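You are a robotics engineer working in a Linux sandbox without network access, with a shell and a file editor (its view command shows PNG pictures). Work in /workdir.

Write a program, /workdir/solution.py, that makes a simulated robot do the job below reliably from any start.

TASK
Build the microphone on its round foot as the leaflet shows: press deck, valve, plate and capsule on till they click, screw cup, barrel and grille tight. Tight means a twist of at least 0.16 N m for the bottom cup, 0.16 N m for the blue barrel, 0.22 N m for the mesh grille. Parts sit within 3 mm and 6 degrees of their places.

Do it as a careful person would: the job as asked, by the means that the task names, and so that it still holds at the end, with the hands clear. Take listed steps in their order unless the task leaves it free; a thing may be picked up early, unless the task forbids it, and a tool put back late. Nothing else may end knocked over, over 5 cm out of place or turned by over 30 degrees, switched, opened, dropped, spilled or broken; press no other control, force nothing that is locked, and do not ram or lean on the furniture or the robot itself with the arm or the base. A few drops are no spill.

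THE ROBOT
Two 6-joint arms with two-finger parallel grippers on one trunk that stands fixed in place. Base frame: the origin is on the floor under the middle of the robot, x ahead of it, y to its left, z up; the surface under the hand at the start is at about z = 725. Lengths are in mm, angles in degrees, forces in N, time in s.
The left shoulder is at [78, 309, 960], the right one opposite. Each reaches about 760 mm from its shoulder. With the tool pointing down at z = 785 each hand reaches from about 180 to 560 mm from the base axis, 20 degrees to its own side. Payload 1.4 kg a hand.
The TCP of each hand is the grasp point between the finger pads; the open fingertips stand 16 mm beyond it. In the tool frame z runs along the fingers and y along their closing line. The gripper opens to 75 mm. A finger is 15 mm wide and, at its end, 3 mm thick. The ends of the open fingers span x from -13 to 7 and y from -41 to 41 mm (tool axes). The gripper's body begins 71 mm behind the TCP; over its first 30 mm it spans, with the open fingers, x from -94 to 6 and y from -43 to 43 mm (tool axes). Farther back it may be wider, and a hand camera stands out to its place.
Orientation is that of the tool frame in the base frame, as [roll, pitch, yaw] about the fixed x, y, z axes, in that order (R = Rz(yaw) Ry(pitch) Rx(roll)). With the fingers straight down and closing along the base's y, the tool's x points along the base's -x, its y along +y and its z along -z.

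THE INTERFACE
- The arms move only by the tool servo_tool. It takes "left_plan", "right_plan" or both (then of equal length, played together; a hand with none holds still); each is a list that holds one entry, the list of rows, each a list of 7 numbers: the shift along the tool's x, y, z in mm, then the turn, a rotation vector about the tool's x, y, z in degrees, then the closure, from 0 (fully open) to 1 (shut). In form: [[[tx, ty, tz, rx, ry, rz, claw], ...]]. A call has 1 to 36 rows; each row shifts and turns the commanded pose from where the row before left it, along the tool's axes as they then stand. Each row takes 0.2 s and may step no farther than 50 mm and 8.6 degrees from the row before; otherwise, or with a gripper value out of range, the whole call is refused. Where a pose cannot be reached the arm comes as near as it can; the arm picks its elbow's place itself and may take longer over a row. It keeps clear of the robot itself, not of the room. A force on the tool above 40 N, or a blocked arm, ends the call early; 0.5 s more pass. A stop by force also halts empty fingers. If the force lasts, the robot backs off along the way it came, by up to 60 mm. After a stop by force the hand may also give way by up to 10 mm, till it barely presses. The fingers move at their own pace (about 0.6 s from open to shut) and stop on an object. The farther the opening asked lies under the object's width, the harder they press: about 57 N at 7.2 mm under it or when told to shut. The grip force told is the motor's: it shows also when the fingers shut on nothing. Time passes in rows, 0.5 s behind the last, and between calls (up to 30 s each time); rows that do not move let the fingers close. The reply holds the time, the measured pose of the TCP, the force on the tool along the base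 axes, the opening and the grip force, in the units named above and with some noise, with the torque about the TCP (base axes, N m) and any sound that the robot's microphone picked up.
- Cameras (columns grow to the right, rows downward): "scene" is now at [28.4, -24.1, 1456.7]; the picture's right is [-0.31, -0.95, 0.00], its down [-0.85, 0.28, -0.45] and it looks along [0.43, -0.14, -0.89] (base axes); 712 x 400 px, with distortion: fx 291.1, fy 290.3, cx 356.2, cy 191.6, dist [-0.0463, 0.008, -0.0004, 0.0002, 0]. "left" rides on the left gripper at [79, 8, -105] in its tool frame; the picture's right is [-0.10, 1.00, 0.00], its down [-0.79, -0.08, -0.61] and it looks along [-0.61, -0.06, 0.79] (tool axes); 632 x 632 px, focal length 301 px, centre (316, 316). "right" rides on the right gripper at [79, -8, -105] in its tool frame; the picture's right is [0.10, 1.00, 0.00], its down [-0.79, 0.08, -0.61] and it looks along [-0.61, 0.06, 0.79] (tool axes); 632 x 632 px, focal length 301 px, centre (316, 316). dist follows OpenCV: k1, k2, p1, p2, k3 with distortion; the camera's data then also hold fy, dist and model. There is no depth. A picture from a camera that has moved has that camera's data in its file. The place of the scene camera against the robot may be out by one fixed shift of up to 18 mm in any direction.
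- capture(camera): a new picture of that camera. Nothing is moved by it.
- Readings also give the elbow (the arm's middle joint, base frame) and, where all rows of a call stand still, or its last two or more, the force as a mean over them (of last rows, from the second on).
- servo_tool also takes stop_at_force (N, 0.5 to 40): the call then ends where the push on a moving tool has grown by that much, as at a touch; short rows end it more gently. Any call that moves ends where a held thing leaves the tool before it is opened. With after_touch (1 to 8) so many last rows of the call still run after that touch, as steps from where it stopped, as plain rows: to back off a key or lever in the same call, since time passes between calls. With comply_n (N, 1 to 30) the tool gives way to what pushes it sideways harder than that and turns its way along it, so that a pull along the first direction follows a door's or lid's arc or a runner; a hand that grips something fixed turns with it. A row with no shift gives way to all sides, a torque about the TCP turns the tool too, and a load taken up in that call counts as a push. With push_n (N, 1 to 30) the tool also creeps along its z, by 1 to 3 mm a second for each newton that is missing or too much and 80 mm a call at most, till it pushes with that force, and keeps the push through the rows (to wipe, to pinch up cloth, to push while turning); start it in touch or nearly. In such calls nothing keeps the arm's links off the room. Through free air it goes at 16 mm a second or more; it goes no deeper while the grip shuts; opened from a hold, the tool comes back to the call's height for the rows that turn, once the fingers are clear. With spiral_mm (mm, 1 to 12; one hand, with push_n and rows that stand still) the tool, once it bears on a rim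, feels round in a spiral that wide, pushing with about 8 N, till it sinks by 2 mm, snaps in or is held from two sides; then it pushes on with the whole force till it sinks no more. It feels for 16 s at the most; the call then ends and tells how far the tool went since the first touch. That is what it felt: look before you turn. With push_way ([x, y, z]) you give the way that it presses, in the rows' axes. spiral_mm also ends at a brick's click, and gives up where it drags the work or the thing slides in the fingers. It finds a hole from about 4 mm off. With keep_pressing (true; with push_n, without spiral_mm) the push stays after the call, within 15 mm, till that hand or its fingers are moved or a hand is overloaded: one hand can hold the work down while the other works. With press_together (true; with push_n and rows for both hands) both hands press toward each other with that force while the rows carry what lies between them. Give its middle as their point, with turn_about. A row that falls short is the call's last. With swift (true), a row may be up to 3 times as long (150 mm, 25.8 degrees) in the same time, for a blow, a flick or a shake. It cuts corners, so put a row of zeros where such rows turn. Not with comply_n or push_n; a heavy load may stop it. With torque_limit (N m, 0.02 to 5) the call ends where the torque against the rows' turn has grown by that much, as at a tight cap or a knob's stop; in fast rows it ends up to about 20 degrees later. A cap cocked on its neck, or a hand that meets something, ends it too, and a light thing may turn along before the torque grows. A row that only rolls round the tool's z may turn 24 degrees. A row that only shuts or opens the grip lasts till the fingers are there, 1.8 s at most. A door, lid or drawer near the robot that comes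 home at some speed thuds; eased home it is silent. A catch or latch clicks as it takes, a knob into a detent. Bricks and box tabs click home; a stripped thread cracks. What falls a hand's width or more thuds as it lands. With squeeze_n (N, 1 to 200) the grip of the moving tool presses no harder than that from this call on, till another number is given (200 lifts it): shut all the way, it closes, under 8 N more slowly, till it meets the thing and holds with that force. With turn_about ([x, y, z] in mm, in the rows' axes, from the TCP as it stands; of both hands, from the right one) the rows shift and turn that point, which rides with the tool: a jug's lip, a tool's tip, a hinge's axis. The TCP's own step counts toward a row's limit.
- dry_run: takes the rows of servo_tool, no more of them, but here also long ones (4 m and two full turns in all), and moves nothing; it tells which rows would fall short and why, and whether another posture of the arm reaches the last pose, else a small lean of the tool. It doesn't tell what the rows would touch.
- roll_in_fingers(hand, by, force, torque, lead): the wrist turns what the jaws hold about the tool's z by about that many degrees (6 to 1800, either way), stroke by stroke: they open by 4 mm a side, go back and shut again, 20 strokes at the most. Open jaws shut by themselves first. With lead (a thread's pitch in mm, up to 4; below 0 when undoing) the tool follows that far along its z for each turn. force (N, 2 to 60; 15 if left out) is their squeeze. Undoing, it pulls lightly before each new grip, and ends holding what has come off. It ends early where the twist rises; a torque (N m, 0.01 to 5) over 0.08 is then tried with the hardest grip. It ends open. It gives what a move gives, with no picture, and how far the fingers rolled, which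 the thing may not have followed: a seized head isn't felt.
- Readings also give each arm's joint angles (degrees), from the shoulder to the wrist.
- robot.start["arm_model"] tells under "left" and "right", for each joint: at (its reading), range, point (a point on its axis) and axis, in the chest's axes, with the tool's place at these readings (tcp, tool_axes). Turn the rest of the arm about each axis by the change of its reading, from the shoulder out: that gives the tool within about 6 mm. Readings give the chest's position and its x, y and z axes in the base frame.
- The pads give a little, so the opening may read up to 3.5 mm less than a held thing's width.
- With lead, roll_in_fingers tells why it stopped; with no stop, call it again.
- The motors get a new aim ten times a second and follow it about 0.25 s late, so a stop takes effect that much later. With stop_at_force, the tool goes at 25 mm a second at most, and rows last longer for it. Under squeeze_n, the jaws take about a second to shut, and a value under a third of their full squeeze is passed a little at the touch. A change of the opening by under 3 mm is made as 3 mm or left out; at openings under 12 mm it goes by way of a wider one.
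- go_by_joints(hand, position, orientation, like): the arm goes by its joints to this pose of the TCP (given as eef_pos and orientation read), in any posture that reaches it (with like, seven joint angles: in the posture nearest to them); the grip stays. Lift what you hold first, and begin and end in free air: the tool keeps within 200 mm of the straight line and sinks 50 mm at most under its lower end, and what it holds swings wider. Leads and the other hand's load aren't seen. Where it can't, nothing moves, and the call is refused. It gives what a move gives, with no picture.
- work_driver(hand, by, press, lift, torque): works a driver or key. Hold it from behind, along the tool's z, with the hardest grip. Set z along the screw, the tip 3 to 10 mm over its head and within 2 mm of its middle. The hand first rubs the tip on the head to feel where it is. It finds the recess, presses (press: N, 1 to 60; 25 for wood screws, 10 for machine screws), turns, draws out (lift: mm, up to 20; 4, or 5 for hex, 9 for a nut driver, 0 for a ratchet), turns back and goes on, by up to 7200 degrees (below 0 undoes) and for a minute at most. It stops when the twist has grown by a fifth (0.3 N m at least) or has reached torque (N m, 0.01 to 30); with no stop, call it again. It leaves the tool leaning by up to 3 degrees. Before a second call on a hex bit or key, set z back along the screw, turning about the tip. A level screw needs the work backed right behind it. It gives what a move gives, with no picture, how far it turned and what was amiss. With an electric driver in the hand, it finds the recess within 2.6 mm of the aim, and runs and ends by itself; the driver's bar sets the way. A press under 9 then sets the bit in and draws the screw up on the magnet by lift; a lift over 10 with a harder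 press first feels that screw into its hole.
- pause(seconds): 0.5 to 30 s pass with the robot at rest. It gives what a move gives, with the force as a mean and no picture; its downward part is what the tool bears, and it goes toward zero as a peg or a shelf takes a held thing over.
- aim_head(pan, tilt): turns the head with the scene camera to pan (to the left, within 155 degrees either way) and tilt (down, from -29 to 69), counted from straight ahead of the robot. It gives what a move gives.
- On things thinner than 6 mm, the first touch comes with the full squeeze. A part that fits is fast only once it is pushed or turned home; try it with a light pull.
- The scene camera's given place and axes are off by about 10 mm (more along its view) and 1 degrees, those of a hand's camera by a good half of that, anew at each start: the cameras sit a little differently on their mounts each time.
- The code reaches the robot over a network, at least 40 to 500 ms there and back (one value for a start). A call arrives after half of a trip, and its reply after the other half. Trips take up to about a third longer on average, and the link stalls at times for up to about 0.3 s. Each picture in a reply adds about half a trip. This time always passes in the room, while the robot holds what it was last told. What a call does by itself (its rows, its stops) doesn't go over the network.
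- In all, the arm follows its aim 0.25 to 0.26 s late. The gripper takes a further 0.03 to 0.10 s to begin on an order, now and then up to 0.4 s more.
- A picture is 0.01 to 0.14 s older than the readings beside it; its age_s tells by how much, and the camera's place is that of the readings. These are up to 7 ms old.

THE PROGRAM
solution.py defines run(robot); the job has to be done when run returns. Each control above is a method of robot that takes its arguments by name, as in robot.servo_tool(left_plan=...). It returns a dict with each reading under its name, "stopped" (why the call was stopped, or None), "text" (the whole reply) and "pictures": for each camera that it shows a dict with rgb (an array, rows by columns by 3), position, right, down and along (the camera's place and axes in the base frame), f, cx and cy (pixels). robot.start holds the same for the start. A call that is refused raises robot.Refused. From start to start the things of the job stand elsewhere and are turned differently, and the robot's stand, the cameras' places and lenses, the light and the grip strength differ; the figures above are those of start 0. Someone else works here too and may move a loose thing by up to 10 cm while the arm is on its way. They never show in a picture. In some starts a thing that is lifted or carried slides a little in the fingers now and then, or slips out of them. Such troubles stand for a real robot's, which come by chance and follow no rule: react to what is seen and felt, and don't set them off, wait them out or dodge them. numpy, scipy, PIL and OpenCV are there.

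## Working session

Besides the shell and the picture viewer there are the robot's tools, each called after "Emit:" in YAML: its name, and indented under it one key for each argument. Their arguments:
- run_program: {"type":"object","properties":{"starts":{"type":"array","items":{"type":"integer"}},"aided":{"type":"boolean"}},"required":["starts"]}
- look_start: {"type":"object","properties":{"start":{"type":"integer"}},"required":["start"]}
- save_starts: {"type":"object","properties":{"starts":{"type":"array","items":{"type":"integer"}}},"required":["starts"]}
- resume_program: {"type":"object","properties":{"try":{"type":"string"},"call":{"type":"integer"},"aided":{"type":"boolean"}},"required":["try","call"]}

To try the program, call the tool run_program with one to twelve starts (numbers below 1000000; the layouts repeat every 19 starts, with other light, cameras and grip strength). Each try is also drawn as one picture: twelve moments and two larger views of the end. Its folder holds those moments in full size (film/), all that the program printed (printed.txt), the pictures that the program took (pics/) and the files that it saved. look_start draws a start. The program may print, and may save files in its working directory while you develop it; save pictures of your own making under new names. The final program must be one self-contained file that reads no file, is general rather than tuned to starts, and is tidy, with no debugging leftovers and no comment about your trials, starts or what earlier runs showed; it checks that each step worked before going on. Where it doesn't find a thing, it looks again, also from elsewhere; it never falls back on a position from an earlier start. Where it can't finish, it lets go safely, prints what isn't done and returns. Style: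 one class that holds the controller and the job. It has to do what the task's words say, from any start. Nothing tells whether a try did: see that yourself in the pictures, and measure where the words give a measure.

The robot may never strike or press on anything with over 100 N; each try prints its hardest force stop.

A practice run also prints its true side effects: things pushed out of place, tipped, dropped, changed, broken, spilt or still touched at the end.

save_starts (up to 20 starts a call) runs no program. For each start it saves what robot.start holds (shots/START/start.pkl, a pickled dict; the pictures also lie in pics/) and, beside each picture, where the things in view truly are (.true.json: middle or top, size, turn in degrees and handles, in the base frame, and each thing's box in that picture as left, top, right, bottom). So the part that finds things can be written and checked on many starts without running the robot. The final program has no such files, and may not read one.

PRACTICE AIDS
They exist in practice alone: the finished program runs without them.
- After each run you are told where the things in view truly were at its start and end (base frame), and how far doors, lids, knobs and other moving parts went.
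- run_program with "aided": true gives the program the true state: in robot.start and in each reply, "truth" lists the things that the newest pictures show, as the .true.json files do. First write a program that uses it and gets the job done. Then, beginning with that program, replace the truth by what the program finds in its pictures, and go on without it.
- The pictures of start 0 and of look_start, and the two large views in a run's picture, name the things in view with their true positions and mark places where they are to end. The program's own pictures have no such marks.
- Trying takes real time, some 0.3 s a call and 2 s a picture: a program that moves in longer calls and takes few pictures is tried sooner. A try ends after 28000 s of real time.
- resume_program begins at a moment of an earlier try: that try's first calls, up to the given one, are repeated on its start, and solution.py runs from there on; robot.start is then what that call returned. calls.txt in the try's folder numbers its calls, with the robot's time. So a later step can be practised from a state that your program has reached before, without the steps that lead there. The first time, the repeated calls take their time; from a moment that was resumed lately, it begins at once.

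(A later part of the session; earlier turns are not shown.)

```bash
cd /workdir; wc -l src/*.py dev/*.py; cat src/a_geo.py src/b_solid.py
```

```text
   209 src/a_geo.py
   111 src/b_solid.py
   123 src/c_parts.py
   138 src/d_vision.py
    74 src/e_search.py
   224 src/m_est.py
    81 src/m_find.py
   192 src/n_move.py
   120 src/o_plan.py
   253 src/p_hand.py
    53 src/r_job.py
    66 dev/ba.py
    37 dev/base0.py
    77 dev/base1.py
    11 dev/build.py
     6 dev/ed.py
    86 dev/exp1.py
    39 dev/fake.py
    94 dev/lib.py
    82 dev/off.py
   116 dev/p_head.py
    36 dev/shapes.py
   121 dev/tail.py
   117 dev/vis.py
    13 dev/viz.py
  2479 total
"""Builds the valve microphone on its round foot, as the leaflet shows.

The hand cameras find the parts by fitting edge models of them. The same fits feed a Kalman filter
that learns how far the arms and cameras truly are from their readings. Grasps and paths are
searched against the same models. Lengths are in mm, angles in degrees, forces in N.
"""
from functools import lru_cache
from types import SimpleNamespace as Record

import cv2
import numpy as np
from scipy.spatial import ConvexHull
from scipy.spatial.transform import Rotation

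HANDS = ("left", "right")
OTHER = {"left": "right", "right": "left"}
UP = np.array([0.0, 0.0, 1.0])
DOWN = np.diag([-1.0, 1.0, -1.0])
RAD = np.pi / 180
TABLE_Z = 725.0


# ---------------------------------------------------------------- geometry

def length(v):
    return np.linalg.norm(v, axis=-1)


def unit(v):
    return v / (length(v)[..., None] + 1e-12)


def skew(v):
    return np.array([[0, -v[2], v[1]], [v[2], 0, -v[0]], [-v[1], v[0], 0]])


def turn(axis, degrees):
    K = skew(np.eye(3)["xyz".index(axis)] if isinstance(axis, str) else unit(axis))
    angle = np.asarray(degrees, float)[..., None, None] * RAD
    return np.eye(3) + np.sin(angle) * K + (1 - np.cos(angle)) * (K @ K)


def frame(R=np.eye(3), p=(0, 0, 0)):
    T = np.zeros(np.broadcast_shapes(np.shape(R)[:-2], np.shape(p)[:-1]) + (4, 4))
    T[..., :3, :3], T[..., :3, 3], T[..., 3, 3] = R, p, 1
    return T


def rise(height):
    return frame(p=np.multiply.outer(height, UP))


def spin(degrees):
    return frame(turn("z", degrees))


def inv(T):
    back = np.swapaxes(T[..., :3, :3], -1, -2)
    return frame(back, -(back @ T[..., :3, 3:])[..., 0])


def apply(T, points):
    if np.ndim(points) == 1:
        return T[..., :3, :3] @ points + T[..., :3, 3]
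    return points @ np.swapaxes(T[..., :3, :3], -1, -2) + T[..., None, :3, 3]


def nudge(x):
    """The pose change given by a shift and a rotation vector."""
    return frame(cv2.Rodrigues(np.array(x[3:6], float))[0], x[:3])


def gap(T0, T1):
    """The shift and rotation vector, in base axes, that lead from T0 to T1."""
    return np.r_[T1[:3, 3] - T0[:3, 3], Rotation.from_matrix(T1[:3, :3] @ T0[:3, :3].T).as_rotvec()]


def blend(T0, T1, share):
    d = np.multiply.outer(share, gap(T0, T1))
    return frame(Rotation.from_rotvec(d[..., 3:]).as_matrix() @ T0[:3, :3], T0[:3, 3] + d[..., :3])


def adjoint(T):
    """Takes a small motion given in the frame T to the outer frame."""
    R = T[:3, :3]
    return np.block([[R, skew(T[:3, 3]) @ R], [np.zeros((3, 3)), R]])


def lean(a, b=UP):
    return np.degrees(np.arccos(np.clip((unit(a) * unit(b)).sum(-1), -1, 1)))


def swing(a, b):
    """The smallest rotation that takes direction a to direction b."""
    return turn(np.cross(a, b) + [1e-9, 0, 0], lean(a, b))


def heading(v):
    return np.degrees(np.arctan2(v[..., 1], v[..., 0]))


def spread(shift, angle):
    """A pose covariance from the standard deviations of its shifts and angles."""
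    return np.diag(np.r_[np.broadcast_to(shift, 3), np.broadcast_to(angle, 3) * RAD] ** 2)


# ---------------------------------------------------------------- the arms

SHOULDERS = {"left": np.array([60.0, 300, 960]), "right": np.array([60.0, -300, 960])}
LINKS = np.array([(0, 0, 0), (20, 0, 0), (0, 0, 264), (245, 0, 60), (74, 0, 0), (0, 0, 0)], float)
AXES = "zyyyzx"
FLANGE = frame(turn("y", 90), (166.3, 0, -44))
LIMITS = np.array([(-140, -88, -88, -88, -88, -118), (140, 118, 85, 88, 88, 118)], float)
BACKLASH = np.array([0.17, 0.06, 0.02, 0.04, 0.07, 0.05])
FRICTION = np.array([0.36, 0.88, 0.78, 0.5, 0.52, 0.5]) + BACKLASH
SAG = np.array([0, 0.04, 0.06, 0.35, 0.35, 0])
JERKINESS = np.array([0.9, 1.2, 1.8, 0, 0, 0])
STIFFNESS = np.array([80, 80, 80, 10, 10, 10]) * 1000 * RAD
DRIFT = spread(0.5, 0.12)
MOUNTS = {"left": nudge(np.r_[79, 8, -105, np.radians([-28.43, -31.37, 91.83])]),
          "right": nudge(np.r_[79, -8, -105, np.radians([-30.58, -27.78, 81.13])])}


def link_frames(hand, q):
    """The frames of the six links and of the tool."""
    frames = [frame(p=SHOULDERS[hand])]
    for i, axis in enumerate(AXES):
        frames.append(frames[-1] @ frame(turn(axis, q[..., i]), LINKS[i]))
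    return frames[1:] + [frames[-1] @ FLANGE]


def forward(hand, q):
    return link_frames(hand, q)[-1]


def inverse(hand, T):
    """The joint angles for a tool pose; NaN where it is out of reach."""
    W = T @ inv(FLANGE)
    wrist = W[..., :3, 3] - SHOULDERS[hand]
    R = turn("z", -heading(wrist)) @ W[..., :3, :3]
    pitch = np.arctan2(-R[..., 2, 0], R[..., 0, 0])
    out = length(wrist[..., :2]) - LINKS[1, 0] - LINKS[4, 0] * np.cos(pitch)
    up = wrist[..., 2] + LINKS[4, 0] * np.sin(pitch)
    upper, fore = length(LINKS[2:4])
    bend = (out ** 2 + up ** 2 - upper ** 2 - fore ** 2) / (2 * upper * fore)
    bend = np.arccos(np.where(np.abs(bend) < 1, bend, np.nan))
    shoulder = np.arctan2(out, up) - np.arctan2(fore * np.sin(bend), upper + fore * np.cos(bend))
    elbow = bend - np.arctan2(LINKS[3, 0], LINKS[3, 2])
    return np.degrees(np.stack([heading(wrist) * RAD, shoulder, elbow, pitch - shoulder - elbow,
                                np.arcsin(np.clip(R[..., 1, 0], -1, 1)),
                                np.arctan2(-R[..., 1, 2], R[..., 1, 1])], -1))


def twists(hand, q):
    """The tool's motion about the base origin for one radian of each joint, joint by joint."""
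    frames = link_frames(hand, q)
    axes = np.stack([T[..., :3, "xyz".index(a)] for T, a in zip(frames, AXES)], -2)
    points = np.stack([T[..., :3, 3] for T in frames[:6]], -2)
    return np.concatenate([np.cross(points, axes), axes], -1)


def joint_torques(hand, q, point, force):
    """The torques, in N mm, with which the joints exert a force at a point given in tool axes."""
    moment = np.cross(apply(forward(hand, q), np.asarray(point, float)), force)
    wrench = np.concatenate(np.broadcast_arrays(force, moment), -1)
    return (twists(hand, q) @ wrench[..., None])[..., 0]


def sag_levers(hand, q):
    """The lever of the hand's own weight about each joint, in units of 100 mm."""
    return joint_torques(hand, q, (-35, 0, -90), -UP) / 100


def joint_room(q):
    """How many degrees the joints are from their nearest limit."""
    return np.nan_to_num(np.minimum(q - LIMITS[0], LIMITS[1] - q).min(-1), nan=-90)


def tool_pose(hand, point, yaw=0, tilt=0):
    """A tool pose that is yawed from the line to the shoulder, then tilted forward from straight down."""
    away = heading(np.asarray(point, float) - SHOULDERS[hand])
    return frame(turn("z", away + yaw) @ turn("y", -np.asarray(tilt)) @ DOWN, point)


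def fill(corners, step):
    """Postures along straight joint moves between the corners."""
    pieces = [np.linspace(a, b, int(np.abs(b - a).max() / step) + 2)[1:] for a, b in zip(corners, corners[1:])]
    return np.vstack([corners[0], *pieces])


def paced(hand, path, step):
    """One posture of a path for each row: about a step apart, with a soft start and stop."""
    moves = length(np.diff(forward(hand, path)[:, :3, 3], axis=0))
    turns = np.diff(path, axis=0) @ [[1, 0, 0], [0, 1, 0], [0, 1, 0], [0, 1, 0], [0, 0, 1], [-1, 0, 0]]
    effort = np.maximum(np.maximum(moves / step, length(turns) / 7.5), np.abs(np.diff(path, axis=0)).max(1) / 9)
    gone = np.cumsum(np.r_[0, effort + 1e-6])
    speeds = np.r_[0.5, np.ones(int(gone[-1])), 0.5, 0.2]
    return np.c_[[np.interp(np.cumsum(speeds) / speeds.sum() * gone[-1], gone, joint) for joint in path.T]].T


REST = {hand: inverse(hand, tool_pose(hand, (300, SHOULDERS[hand][1] * 1.25, 960), tilt=5)) for hand in HANDS}
ARMS_APART = 35
WORK_ROOM = 105
STROKE = 150
PITCH = 1.5
FOOT_WEIGHT = 13
PECKS = [(0, 0, 0), (0, 0, 0), (1.5, 0, 0), (-1.5, 0, 0), (0, 1.5, 0), (0, -1.5, 0)]
SURVEY = [(370, 270, 0), (530, 230, 15), (480, 50, 15), (340, 90, 0)]


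# ---------------------------------------------------------------- solid models

CELL = 0.25


def lathe(profile, pose=np.eye(4), clear=False):
    """A turned body. Its profile lists radius, height and how well a crease there shows."""
    corners = np.array([(*v, 1)[:3] for v in profile], float)
    steps = np.roll(corners[:, :2], -1, 0) - corners[:, :2]
    normals = unit(steps[:, ::-1] * [1, -1])
    rings, sides = [], []
    for k, corner in enumerate(corners):
        if corner[0] > 0:
            n = int(np.clip(corner[0] * 4, 12, 140))
            angles = (np.arange(n) + 0.37 * k) * 2 * np.pi / n
            rings.append(np.c_[angles, np.tile([*corner, *normals[k - 1], *normals[k]], (n, 1))])
        if normals[k, 0] > 0.05:
            n = max(1, int(length(steps[k]) / 1.6))
            along = np.outer((np.arange(n) + 0.5) / n, steps[k])
            sides.append(np.c_[corner[:2] + along, np.tile(normals[k], (n, 1))])
    radius, low, high = corners[:, 0].max(), corners[:, 1].min(), corners[:, 1].max()
    inside = np.zeros((int((high - low + 16) / CELL), int((radius + 8) / CELL)), np.uint8)
    polygon = np.round((corners[:, :2] - [0, low - 8]) / CELL * 16 - 8).astype(np.int32)
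    cv2.fillPoly(inside, [polygon], 1, shift=4)
    field = (cv2.distanceTransform(1 - inside, cv2.DIST_L2, 5) - cv2.distanceTransform(inside, cv2.DIST_L2, 5))
    return Record(planes=None, pose=pose, back=inv(pose), rings=np.vstack(rings), sides=np.vstack(sides),
                  field=(field + inside) * CELL, low=low - 8, clear=clear, shows=True,
                  middle=apply(pose, UP * (low + high) / 2), radius=np.hypot(radius, (high - low) / 2))


def convex(corners, crease=1.0, shows=True, step=1.6):
    """The convex body spanned by the corners. One that doesn't show only hides what lies behind it."""
    corners = np.array(corners, float)
    hull = ConvexHull(corners)
    edges = []
    for i, j in ((i, j) for i, near in enumerate(hull.neighbors) for j in near if i < j):
        a, b = corners[np.intersect1d(hull.simplices[i], hull.simplices[j])]
        angle, n = lean(hull.equations[i, :3], hull.equations[j, :3]), max(1, int(length(b - a) / step))
        if angle > 0.5:
            points = a + np.outer((np.arange(n) + 0.5) / n, b - a)
            edges.append(np.c_[points, np.tile([*unit(b - a), i, j, crease * (angle > 30)], (n, 1))])
    middle = (corners.min(0) + corners.max(0)) / 2
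    return Record(planes=hull.equations, edges=np.vstack(edges), clear=False, shows=shows,
                  middle=middle, radius=length(corners - middle).max())


def box(xs, ys, zs, **options):
    return convex([(x, y, z) for x in xs for y in ys for z in zs], **options)


def body_distance(body, points):
    """The distance of points from a body, below zero inside it."""
    if body.planes is not None:
        return (points @ body.planes[:, :3].T + body.planes[:, 3]).max(-1)
    local = points @ body.back[:3, :3].T + body.back[:3, 3]
    row, column = (local[..., 2] - body.low) / CELL, np.hypot(local[..., 0], local[..., 1]) / CELL
    i, j = np.clip(row, 0, len(body.field) - 1), np.minimum(column, body.field.shape[1] - 1)
    return body.field[i.astype(int), j.astype(int)] + np.hypot(row - i, column - j) * CELL


def body_edges(body, eye):
    """The points, directions and weights of the creases and contours that a body turns to the eye."""
    if body.planes is not None:
        facing = body.planes[:, :3] @ eye + body.planes[:, 3] > 0
        first, second = facing[body.edges[:, 6:8].astype(int)].T
        return body.edges[:, :3], body.edges[:, 3:6], np.where(first != second, 1, first * body.edges[:, 8])
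    x, y, height = apply(body.back, eye)
    angle, r, z, crease, r0, z0, r1, z1 = body.rings.T
    c, s = np.cos(angle), np.sin(angle)
    out = x * c + y * s - r
    first, second = r0 * out + z0 * (height - z) > 0, r1 * out + z1 * (height - z) > 0
    edges = [np.c_[r * c, r * s, z, -s, c, 0 * s, np.where(first != second, 1, first * crease)]]
    r, z, nr, nz = body.sides.T
    grazing = (nr * r + nz * (z - height)) / (nr * np.hypot(x, y) + 1e-9)
    for side in (-1, 1):
        angle = np.arctan2(y, x) + side * np.arccos(np.clip(grazing, -1, 1))
        c, s = np.cos(angle), np.sin(angle)
        edges.append(np.c_[r * c, r * s, z, -nz * c, -nz * s, nr, np.abs(grazing) < 1])
    edges = np.vstack(edges)
    return apply(body.pose, edges[:, :3]), edges[:, 3:6] @ body.pose[:3, :3].T, edges[:, 6]


def hidden(shape, points, eye):
    """Which points the bodies of a shape hide from the eye."""
    rays, result = unit(eye - points), np.zeros(len(points), bool)
    for body in shape:
        nearest = ((body.middle - points) * rays).sum(1)
        chord = body.radius ** 2 - ((points + nearest[:, None] * rays - body.middle) ** 2).sum(1)
        k = np.flatnonzero((chord > 0) & (nearest > -body.radius) & ~result)
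        if body.clear or not len(k):
            continue
        if body.planes is not None:
            slope = rays[k] @ body.planes[:, :3].T + 1e-9
            meet = -(points[k] @ body.planes[:, :3].T + body.planes[:, 3] + 0.15) / slope
            leave = np.minimum(np.where(slope > 0, meet, np.inf).min(1), length(eye - points[k]))
            result[k] = np.where(slope < 0, meet, 0).max(1).clip(0) < leave
        else:
            enter, leave = (nearest[k] - np.sqrt(chord[k])).clip(0), nearest[k] + np.sqrt(chord[k])
            ahead = enter[:, None] + np.outer(leave - enter, np.linspace(0.06, 1, 40) ** 1.6)
            result[k] = body_distance(body, points[k, None] + ahead[..., None] * rays[k, None]).min(1) < -0.2
    return result


def outline(shape, eye):
    """The edges of a shape that can be seen from the eye."""
    points, directions, weights = map(np.concatenate, zip(*(body_edges(b, eye) for b in shape if b.shows)))
    k = np.flatnonzero(weights > 0)
    k = k[~hidden(shape, points[k], eye)]
    return points[k], directions[k], weights[k]
```

```bash
cd /workdir; cat src/c_parts.py
```

```text
# ---------------------------------------------------------------- the things of the job

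ROUND = ("foot", "cup", "transformer", "valve", "barrel", "plate", "ring", "grille", "windscreen", "stand")

SHAPES = {
    "board": [box((-150, 150), (-340, 340), (11.9, 12), crease=0, step=6),
              box((-150, 150), (-340, 340), (0, 11.9), shows=False, step=60)],
    "foot": [lathe([(0, 0), (60, 0), (62, 2, 0), (62, 7, .5), (52.3, 14.3, .3), (8, 19.7, .2), (8, 34.8, .2),
                    (12.6, 34.8), (12.6, 40.4), (4.6, 40.4, .3), (4.6, 47.5, .3), (3.5, 49), (0, 49)])],
    "cup": [lathe([(0, 0), (16, 0), (23.5, 5.3), (23.5, 18), (19.8, 18, .5), (19.8, 27, .3), (19.3, 28),
                   (15.4, 28), (14.7, 27, .3), (14.7, 18), (0, 18)])],
    "transformer": [lathe([(0, 0), (13.2, 0), (13.9, .8, 0), (13.9, 12.1), (13.9, 18.3), (13.9, 21, .3),
                           (13, 22, .5), (0, 22)])],
    "deck": [lathe([(0, 0), (19.4, 0), (19.4, 15.3), (0, 15.3)]),
             lathe([(5.3, 15.3), (9, 15.3), (9, 22.3), (5.8, 22.3)], frame(p=(0, -8, 0))),
             *(box((s * 10.2, s * 15.2), (4.2, 12.4), (15.3, 29.5), crease=.5) for s in (-1, 1))],
    "valve": [lathe([(0, 5.1), (8.9, 5.1), (8.9, 34.2, 0), (6.2, 37.5, 0), (1.6, 39.4, 0), (1.2, 42, 0), (0, 42)],
                    clear=True),
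              lathe([(0, 10), (7.2, 10), (7.2, 10.9), (5, 10.9, .3), (5, 27.3, .3), (7.2, 27.3), (7.2, 28.2), (0, 28.2)]),
              lathe([(0, 31), (5.9, 31), (5.9, 34.5), (0, 34.5)]),
              *(lathe([(0, 0), (r, 0, 0), (r, 10, 0), (0, 10)], clear=True) for r in (1.5, 3.2, 4.7))],
    "card": [box((-12, 12), (-.8, .8), (0, 60)), box((-5, 5), (-4, 4), (18, 26), crease=.5)],
    "barrel": [lathe([(21.5, 0), (23.5, 0), (23.5, 3.1), (23.5, 5.2), (23.5, 84), (23.5, 86), (23.5, 90.5),
                      (20.5, 90.5), (19.7, 108), (16.7, 108), (16.7, 100), (21.5, 88)])],
    "plate": [lathe([(0, 0), (15.1, 0), (15.1, 5.6), (19.4, 5.6), (19.4, 14.5), (2.7, 14.5), (2.7, 21.5, .5),
                     (2, 23, .5), (0, 23)])],
    "capsule": [lathe([(3.4, 0), (8.8, 0), (8.8, 10.6), (3.4, 10.6)]),
                lathe([(0, -5), (14.9, -5), (14.9, 5), (0, 5)], frame(turn("x", 90), (0, 0, 25)))],
    "ring": [lathe([(22, 0), (24.4, 0), (24.9, .6, 0), (24.9, 8.4, .3), (24.4, 9, .5), (22, 9, .5),
                    (21.3, 8.4, .3), (21.3, .6, 0)])],
    "grille": [lathe([(21.6, 0), (23.5, 0), (23.5, 12.4), (23.2, 52.4), (23.5, 56), (20.9, 59.9, 0),
                      (13.9, 64.2, 0), (6, 65.7, 0), (0, 66), (0, 12.7), (21.6, 12.7)])],
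    "windscreen": [lathe([(23, 0), (30, 0), (30, 47, 0), (27.8, 53.8), (0, 53.8), (0, 45), (23, 45)])],
    "rack": [box((-16, 16), (s * 1.1, s * 9.1), (0, 12)) for s in (-1, 1)],
    "stand": [lathe([(5.3, 0), (14, 0), (14, 8), (5.3, 8)])],
}


def part(width, grips, slant, on=None, seat=(0, 0, 0), entry=0, over=0, joint="drop", push=4, squeeze=200, thread=0, twist=0.3):
    """How a part is handled.

    grips: height on its axis and tool z of the pinch, best first. slant: the most that the tool may stand
    off its axis. seat: its place in the frame of the part that it goes on. entry, over: how far above the
    seat it first meets the work, and is clear of it. push: the force that takes it home."""
    return Record(**locals())


PARTS = {
    "foot": part(25.2, [(37.6, 3)], 50),
    "cup": part(47, [(12, 8), (13, 10.5)], 0, "foot", (0, 0, 40.4), 8.6, 9, "screw", thread=4.6),
    "transformer": part(27.8, [(17, 11), (19, 11), (12, 8)], 40, "cup", (0, 0, 18), 10, 10),
    "deck": part(38.8, [(8.5, 9.5), (10.5, 10.5), (11.5, 11.5)], 25, "cup", (0, 0, 28), 12, 12, "click", 31),
    "valve": part(17.8, [(26, 6), (24, 10), (24, 11.7)], 70, "deck", (0, -8, 15.3), 7, 15, "click", 25, 30),
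    "card": part(1.6, [(54, 8)], 20, "deck", (0, 8.3, 15.3), 14.2, 42),
    "barrel": part(47, [(76, 2), (66, 2), (54, 2)], 0, "cup", (0, 0, 18), 25.3, 86, "screw", thread=4.6),
    "plate": part(38.8, [(11.5, 11.5), (12.5, 12.5), (10, 9)], 15, "barrel", (0, 0, 102.4), 5.6, 6, "click", 31),
    "capsule": part(29.8, [(25, 7), (25, 11.5), (25, 13.5)], 90, "plate", (0, 0, 14.5), 8.5, 9, "click", 31),
    "ring": part(49.8, [(5.5, 12), (7, 12.5), (8, 13)], 25, "barrel", (0, 0, 90.5), 26.4, 67),
    "grille": part(47, [(30, 3), (40, 3)], 0, "barrel", (0, 0, 99.5), 17.4, 58, "screw", thread=4.6, twist=0.35),
    "windscreen": part(60, [(24, 3), (34, 3)], 20, "grille", (0, 0, 21), 36, 45, "drop", 8, 15),
}

# Sections of a finger: tool z, far and near tool x, thickness.
FINGER = [(16, -5.95, 5.95, 2.76), (-11.1, -26.2, 6.2, 7.5), (-45, -47.3, 7.1, 21.1)]


@lru_cache(maxsize=64)
def gripper(width):
    """The fingers at an opening, and what else of the hand can hide things."""
    bodies = [convex([(x, side * (width / 2 + y), z) for z, far, near, thick in FINGER[k:k + 2]
                      for x, y in ((far, 0), (near, 0), (near, thick), (far, thick / 3))], crease=0)
              for side in (-1, 1) for k in (0, 1)]
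    for body in bodies:
        body.edges = body.edges[(np.abs(body.edges[:, 5]) > 0.1) | (body.edges[:, 2] > 15)]
    roots = [box((-80, 10), (s * width / 2, s * (width / 2 + 26)), (-72, -44), shows=False) for s in (-1, 1)]
    return bodies + roots + [box((-94, 10), (-48, 48), (-200, -54), shows=False)]


# Balls that cover a finger (x, y from its pad, z, radius) and the rest of the hand, camera included.
FINGER_BALLS = np.array([(x, r, z, r) for z, far, r in ((14.6, -5.5, 1.4), (9, -9, 2), (2, -14, 2.6), (-8, -20, 3.6),
                                                        (-22, -29, 6), (-38, -42, 9), (-56, -78, 12))
                         for x in np.linspace(far, 6.5 - r, 3 + (z < -50))])
HAND_BALLS = np.array([*((x, y, -86, 18) for x in (-78, -44, -10) for y in (-28, 0, 28)),
                       *((x, 0, -64, 9) for x in (-72, -48, -24, -2)),
                       (-44, 0, -120, 35), (-44, 0, -166, 42), (84, 0, -111, 21), (50, 0, -128, 9), (15, 0, -143, 9)])
ARM_BALLS = [(1, (0, 0, 130), 45), (2, (0, 0, 0), 55), (2, (80, 0, 55), 42), (2, (160, 0, 60), 40),
             (3, (0, 0, 0), 42), (3, (70, 0, 60), 42)]

# What stands around the board: the robot's own platform and mast, the leaflet, and the clutter on both sides.
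SURROUNDINGS = [box((-200, 178), (-420, 420), (600, 895)), box((-60, 50), (-45, 45), (895, 1500)),
                box((745, 900), (-400, 400), (600, 1050)), box((330, 760), (350, 700), (600, 800)),
                box((330, 760), (-700, -392), (600, 756))]


def body_points(body):
    """Points spread over a body's surface."""
    if body.planes is not None:
        return body.edges[:, :3]
    angle, r, z = body.rings[:, :3].T
    sides = apply(spin(np.arange(0, 360, 45)), np.insert(body.sides[::3, :2], 1, 0, 1))
    return apply(body.pose, np.vstack([np.c_[r * np.cos(angle), r * np.sin(angle), z], *sides]))


@lru_cache(maxsize=None)
def model_of(name):
    """A thing's shape, points on its surface and on its hull, and a ball that holds it."""
    points = np.vstack([body_points(body) for body in SHAPES[name]])
    middle = (points.min(0) + points.max(0)) / 2
    ways = unit(np.random.default_rng(0).normal(size=(150, 3)))
    skin = points[np.unique(np.round(points / 6), axis=0, return_index=True)[1]]
    return Record(shape=SHAPES[name], middle=middle, radius=length(points - middle).max(), height=points[:, 2].max(),
                  skin=skin, hull=np.r_[points[np.unique((points @ ways.T).argmax(0))], skin[::len(skin) // 60 + 1]])


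def shape_distance(shape, points, limit):
    """The distances of points from a shape, as far as they are under the limit."""
    result = np.full(points.shape[:-1], float(limit))
    for body in shape:
        near = ((points - body.middle) ** 2).sum(-1) < (body.radius + limit) ** 2
        result[near] = np.minimum(result[near], body_distance(body, points[near]))
    return result
```

```bash
cd /workdir; cat src/d_vision.py src/e_search.py
```

```text
# ---------------------------------------------------------------- matching models to pictures

def make_view(rgb, focal, centre):
    smooth = cv2.GaussianBlur(rgb.astype(np.float32), (0, 0), 0.7)
    gx, gy = cv2.Scharr(smooth, -1, 1, 0) / 32, cv2.Scharr(smooth, -1, 0, 1) / 32
    grain = np.percentile(length(gx[::5, ::5]), 30)
    return Record(rgb=rgb, focal=focal, centre=centre, gx=gx, gy=gy, floor=max(3, 4 * grain) ** 2, maps=None, soft={}, hues=None)


def blueness(rgb):
    red, _, blue = np.moveaxis(rgb.astype(np.float32), -1, 0)
    return (blue - red) / (blue + red + 30)


def project(view, points):
    return view.centre + view.focal * points[..., :2] / np.maximum(points[..., 2:], 1)


def in_picture(view, points):
    return (points[..., 2] > 30) & (np.abs(project(view, points) - view.centre) < view.centre - 5).all(-1)


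def edge_normals(points, directions):
    along = unit(directions[..., :2] * points[..., 2:] - points[..., :2] * directions[..., 2:])
    return along[..., ::-1] * [-1, 1]


def edge_maps(view):
    """For each of eight directions, how much more edge there is at a pixel than around it."""
    if view.maps is None:
        xx, xy, yy = ((a * b).sum(2) for a, b in ((view.gx, view.gx), (view.gx, view.gy), (view.gy, view.gy)))
        maps = []
        for angle in np.arange(8) * np.pi / 8:
            c, s = np.float32(np.cos(angle)), np.float32(np.sin(angle))
            across = c * c * xx + 2 * c * s * xy + s * s * yy
            strength = across / (across + np.float32(1.5 * view.floor) + 6 * (xx + yy - across))
            maps.append(cv2.GaussianBlur(strength, (0, 0), 1.2) - cv2.blur(strength, (17, 17)))
        view.maps = np.array(maps)
    return view.maps


def edge_ways(normals):
    return np.round(heading(normals) / 22.5).astype(int) % 8


def map_scores(view, pixels, normals):
    u, v = np.moveaxis(np.clip(pixels + 0.5, 0, 2 * view.centre).astype(int), -1, 0)
    return edge_maps(view)[edge_ways(normals), v, u]


def edge_marks(view, pixels, normals, reach):
    """The offsets and strengths of the clearest picture edges along each normal."""
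    offsets = np.arange(-reach, reach + 0.1, 0.5)
    at = (pixels[:, None] + offsets[:, None] * normals[:, None]).astype(np.float32)
    gx, gy = (cv2.remap(g, at, None, cv2.INTER_CUBIC) for g in (view.gx, view.gy))
    nx, ny = normals[:, None, :1], normals[:, None, 1:]
    across, along = length(gx * nx + gy * ny).astype(np.float32), length(gy * nx - gx * ny)[:, 1:-1]
    before, peak, after = across[:, :-2], across[:, 1:-1], across[:, 2:]
    strength = peak ** 2 / (peak ** 2 + view.floor + 4 * along ** 2) * ((peak >= before) & (peak > after))
    strength *= np.sqrt(peak / (cv2.dilate(across, np.ones((1, 13), np.uint8))[:, 1:-1] + 1e-6))
    offsets = offsets[1:-1] + (0.25 * (before - after) / np.minimum(before - 2 * peak + after, -1e-6)).clip(-1, 1)
    best = np.argsort(-strength, 1)[:, :4]
    return np.take_along_axis(offsets, best, 1), np.take_along_axis(strength, best, 1)


def visible_edges(view, shape, pose, blockers):
    """The outline of a shape at a pose in the camera's frame, less what the blockers hide."""
    points, directions, weights = outline(shape, inv(pose)[:3, 3])
    k = np.flatnonzero(in_picture(view, apply(pose, points)))
    for other, other_pose in blockers:
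        back = inv(other_pose)
        k = k[~hidden(other, apply(back @ pose, points[k]), back[:3, 3])]
    return points[k], directions[k], weights[k]


def pixel_slopes(view, pose, points, normals):
    """How far the points' pixels move along the normals for a small motion of their shape."""
    seen = apply(pose, points)
    slopes = view.focal / seen[:, 2:] * np.c_[normals, -(normals * seen[:, :2]).sum(1) / seen[:, 2]] @ pose[:3, :3]
    return np.c_[slopes, np.cross(points, slopes)]


def coarse_shift(view, pose, prior, points, directions, weights):
    """The likeliest motion of a shape that moves its whole outline onto the picture's edges."""
    slopes = pixel_slopes(view, pose, np.tile(points.mean(0), (2, 1)), np.eye(2))
    doubt = slopes @ prior @ slopes.T + np.eye(2)
    reach = min(int(3.5 * np.sqrt(doubt.diagonal().max())), 45)
    shifts = np.mgrid[-reach:reach + 1, -reach:reach + 1].reshape(2, -1).T
    k = slice(None, None, len(points) // 120 + 1)
    seen = apply(pose, points[k])
    normals = edge_normals(seen, directions[k] @ pose[:3, :3].T)
    scores = map_scores(view, project(view, seen) + shifts[:, None], normals) @ weights[k] / weights[k].sum()
    scores -= 0.004 * (shifts @ np.linalg.inv(doubt) * shifts).sum(1)
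    return prior @ slopes.T @ np.linalg.solve(doubt, shifts[scores.argmax()])


def match(view, shape, pose, prior, blockers=(), blurs=(2.5, 1.5, 1.0, 0.8)):
    """Fits a shape near a pose in the camera's frame; None if too little of it is in view."""
    points, directions, weights = visible_edges(view, shape, pose, blockers)
    if weights.sum() < 15:
        return None
    x, firmness = coarse_shift(view, pose, prior, points, directions, weights), np.linalg.inv(prior)
    for stage, blur in enumerate(blurs):
        moved = pose @ nudge(x)
        if stage % 2 == 0:
            points, directions, weights = visible_edges(view, shape, moved, blockers)
            if weights.sum() < 15:
                return None
        seen = apply(moved, points)
        normals = edge_normals(seen, directions @ moved[:3, :3].T)
        offsets, strengths = edge_marks(view, project(view, seen), normals, int(2.5 * blur + 2))
        slopes, start = pixel_slopes(view, moved, points, normals), x
        trust = weights * np.minimum(1, 80 / seen[:, 2]) / (0.5 * blur) ** 2
        for _ in range(4):
            misses = offsets - (slopes @ (x - start))[:, None]
            pulls = strengths * np.exp(-0.5 * (misses / blur) ** 2)
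            share = trust / (pulls.sum(1) + 0.12)
            information = slopes.T * (share * pulls.sum(1)) @ slopes
            x = x + np.linalg.solve(information + firmness, slopes.T @ (share * (pulls * misses).sum(1)) - firmness @ x)
    return Record(x=x, information=information, score=pulls.max(1) @ weights / weights.sum(),
                  size=weights.sum(), surprise=x @ firmness @ x)


def model_doubt(pose, points):
    """The covariance that flaws of the model and the lens leave in a fit of these points."""
    middle, eye = points.mean(0), inv(pose)[:3, 3]
    distance, extent = length(eye - middle), np.sqrt(points.var(0).sum())
    flaw = 0.1 + distance / 2000
    to_shape = adjoint(frame(swing(UP, eye - middle), middle))
    return to_shape @ spread(flaw * np.array([1, 1, distance / extent]), 1.5 * flaw / extent / RAD) @ to_shape.T


def level_spread(pose, middle, shift, angle):
    """A covariance given along the base axes about a point of a thing, in the thing's own frame."""
    to_shape = adjoint(frame(pose[:3, :3].T, middle))
    return to_shape @ spread(shift, angle) @ to_shape.T



# ---------------------------------------------------------------- searching pictures for things

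# Colours against the board's blue: means and deviations of log red/green, log blue/green and log brightness.
COLOURS = {"board": ((0.02, -0.02, -0.1), (0.04, 0.04, 0.4)), "table": ((0.42, -0.47, 0.1), (0.045, 0.08, 0.45)),
           "black": ((0.29, -0.19, -0.95), (0.04, 0.05, 0.35)), "grey": ((0.3, -0.26, -0.1), (0.04, 0.06, 0.45)),
           "blue": ((0.11, -0.09, -0.45), (0.05, 0.04, 0.25)), "yellow": ((0.54, -1.3, 0.15), (0.07, 0.17, 0.3)),
           "red": ((1.1, -0.1, -1.0), (0.35, 0.1, 0.45)), "green": ((-0.3, -0.52, -0.55), (0.18, 0.12, 0.35)),
           "copper": ((0.68, -0.68, -0.4), (0.08, 0.11, 0.4)), "gold": ((0.5, -0.98, -0.2), (0.07, 0.2, 0.5)),
           "brown": ((0.55, -0.38, -1.1), (0.08, 0.06, 0.4)), "glass": ((0.22, -0.16, -0.65), (0.07, 0.06, 0.35))}

# The things in the order of the search: their colours, and how far from upright they may rest on a flat top.
LOOKS = {"foot": (["black"], [0]), "ring": (["red"], [0]), "windscreen": (["yellow"], [0, 0, 90, 180]),
         "card": (["green"], [0]), "transformer": (["copper"], [0, 0, 90, 180]), "capsule": (["gold"], [98]),
         "barrel": (["blue"], [0, 90, 90, 90]), "plate": (["black"], [0, 0, 155]), "rack": (["grey"], [0]),
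         "cup": (["grey"], [0, 0, 90, 180]), "deck": (["grey", "brown"], [0, 0, 0, 90]),
         "grille": (["grey"], [0, 90, 90, 90]), "stand": (["grey"], [0]), "valve": (["glass"], [0, 90, 90, 90])}


def colour_odds(view, colours):
    """How likely each pixel is to show one of the colours and not the board or the table."""
    def density(colour):
        mean, deviation = np.float32(COLOURS[colour])
        return np.exp(-0.5 * (((view.hues - mean) / deviation) ** 2).sum(-1)) / np.sqrt(deviation.prod())
    own = sum(map(density, colours))
    return own / (own + density("board") + density("table") + 2)


@lru_cache(maxsize=None)
def templates(name):
    """A thing's outline, its directions and points within it, for every 10 degrees of slope and 15 of heading."""
    thing, table = model_of(name), np.zeros((19, 24, 3, 48, 3), np.float32)
    shares = (np.arange(48) + 0.5) / 48
    screen = np.random.default_rng(0).uniform(-1, 1, (600, 3)) * [thing.radius, thing.radius, 0]
    for i, j in np.ndindex(table.shape[:2]):
        if j and name in ROUND:
            table[i, j] = table[i, 0] @ turn("z", 15 * j).T
            continue
        R = turn("z", 15 * j) @ turn("y", 10 * i + 0.5)
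        eye, inside = thing.middle + 280 * R[:, 2], thing.middle + screen @ R.T
        points, directions, weights = outline(thing.shape, eye)
        k = np.searchsorted(np.cumsum(weights), shares * weights.sum())
        inside = np.r_[inside[hidden(thing.shape, inside + 0.3 * (inside - eye), eye)], [thing.middle]]
        table[i, j] = points[k], directions[k], np.resize(inside, (48, 3))
    return table


def soft_edges(view, blur):
    """The view's edge maps, blurred for a search."""
    if blur not in view.soft:
        view.soft[blur] = np.array([cv2.GaussianBlur(m, (0, 0), blur) for m in edge_maps(view)], np.float16)
    return view.soft[blur]


def pixel_indices(view, points):
    """The rows and columns of the pixels that show points given in the camera's frame."""
    return tuple(np.moveaxis(np.clip(project(view, points) + 0.5, 0, 2 * view.centre).astype(int), -1, 0)[::-1])


def template_scores(view, name, poses, blur):
    """Sums of the edge strength and the colour that a thing meets at many poses, each with its weight."""
    totals = np.zeros((4, len(poses)))
    centres = apply(poses, model_of(name).middle)
    k = np.flatnonzero(in_picture(view, centres) & (length(centres) < 500))
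    poses, eyes = poses[k].astype(np.float32), -(centres[k, None] @ poses[k, :3, :3])[:, 0]
    rows = templates(name)[np.round(lean(eyes) / 10).astype(int), np.round(heading(eyes) / 15).astype(int) % 24]
    points = apply(poses, rows[:, 0])
    normals = edge_normals(points, rows[:, 1] @ np.swapaxes(poses[:, :3, :3], 1, 2))
    edge, face = pixel_indices(view, points), pixel_indices(view, apply(poses, rows[:, 2, ::2]))
    strengths = soft_edges(view, blur)[(edge_ways(normals), *edge)] * view.open[edge] * np.hypot(1, blur / 1.6)
    sums = strengths, view.open[edge], view.odds[face] * view.open[face], view.open[face]
    totals[:, k] = [values.mean(1) * np.minimum(1, (280 / length(eyes)) ** 3) for values in sums]
    return totals
```

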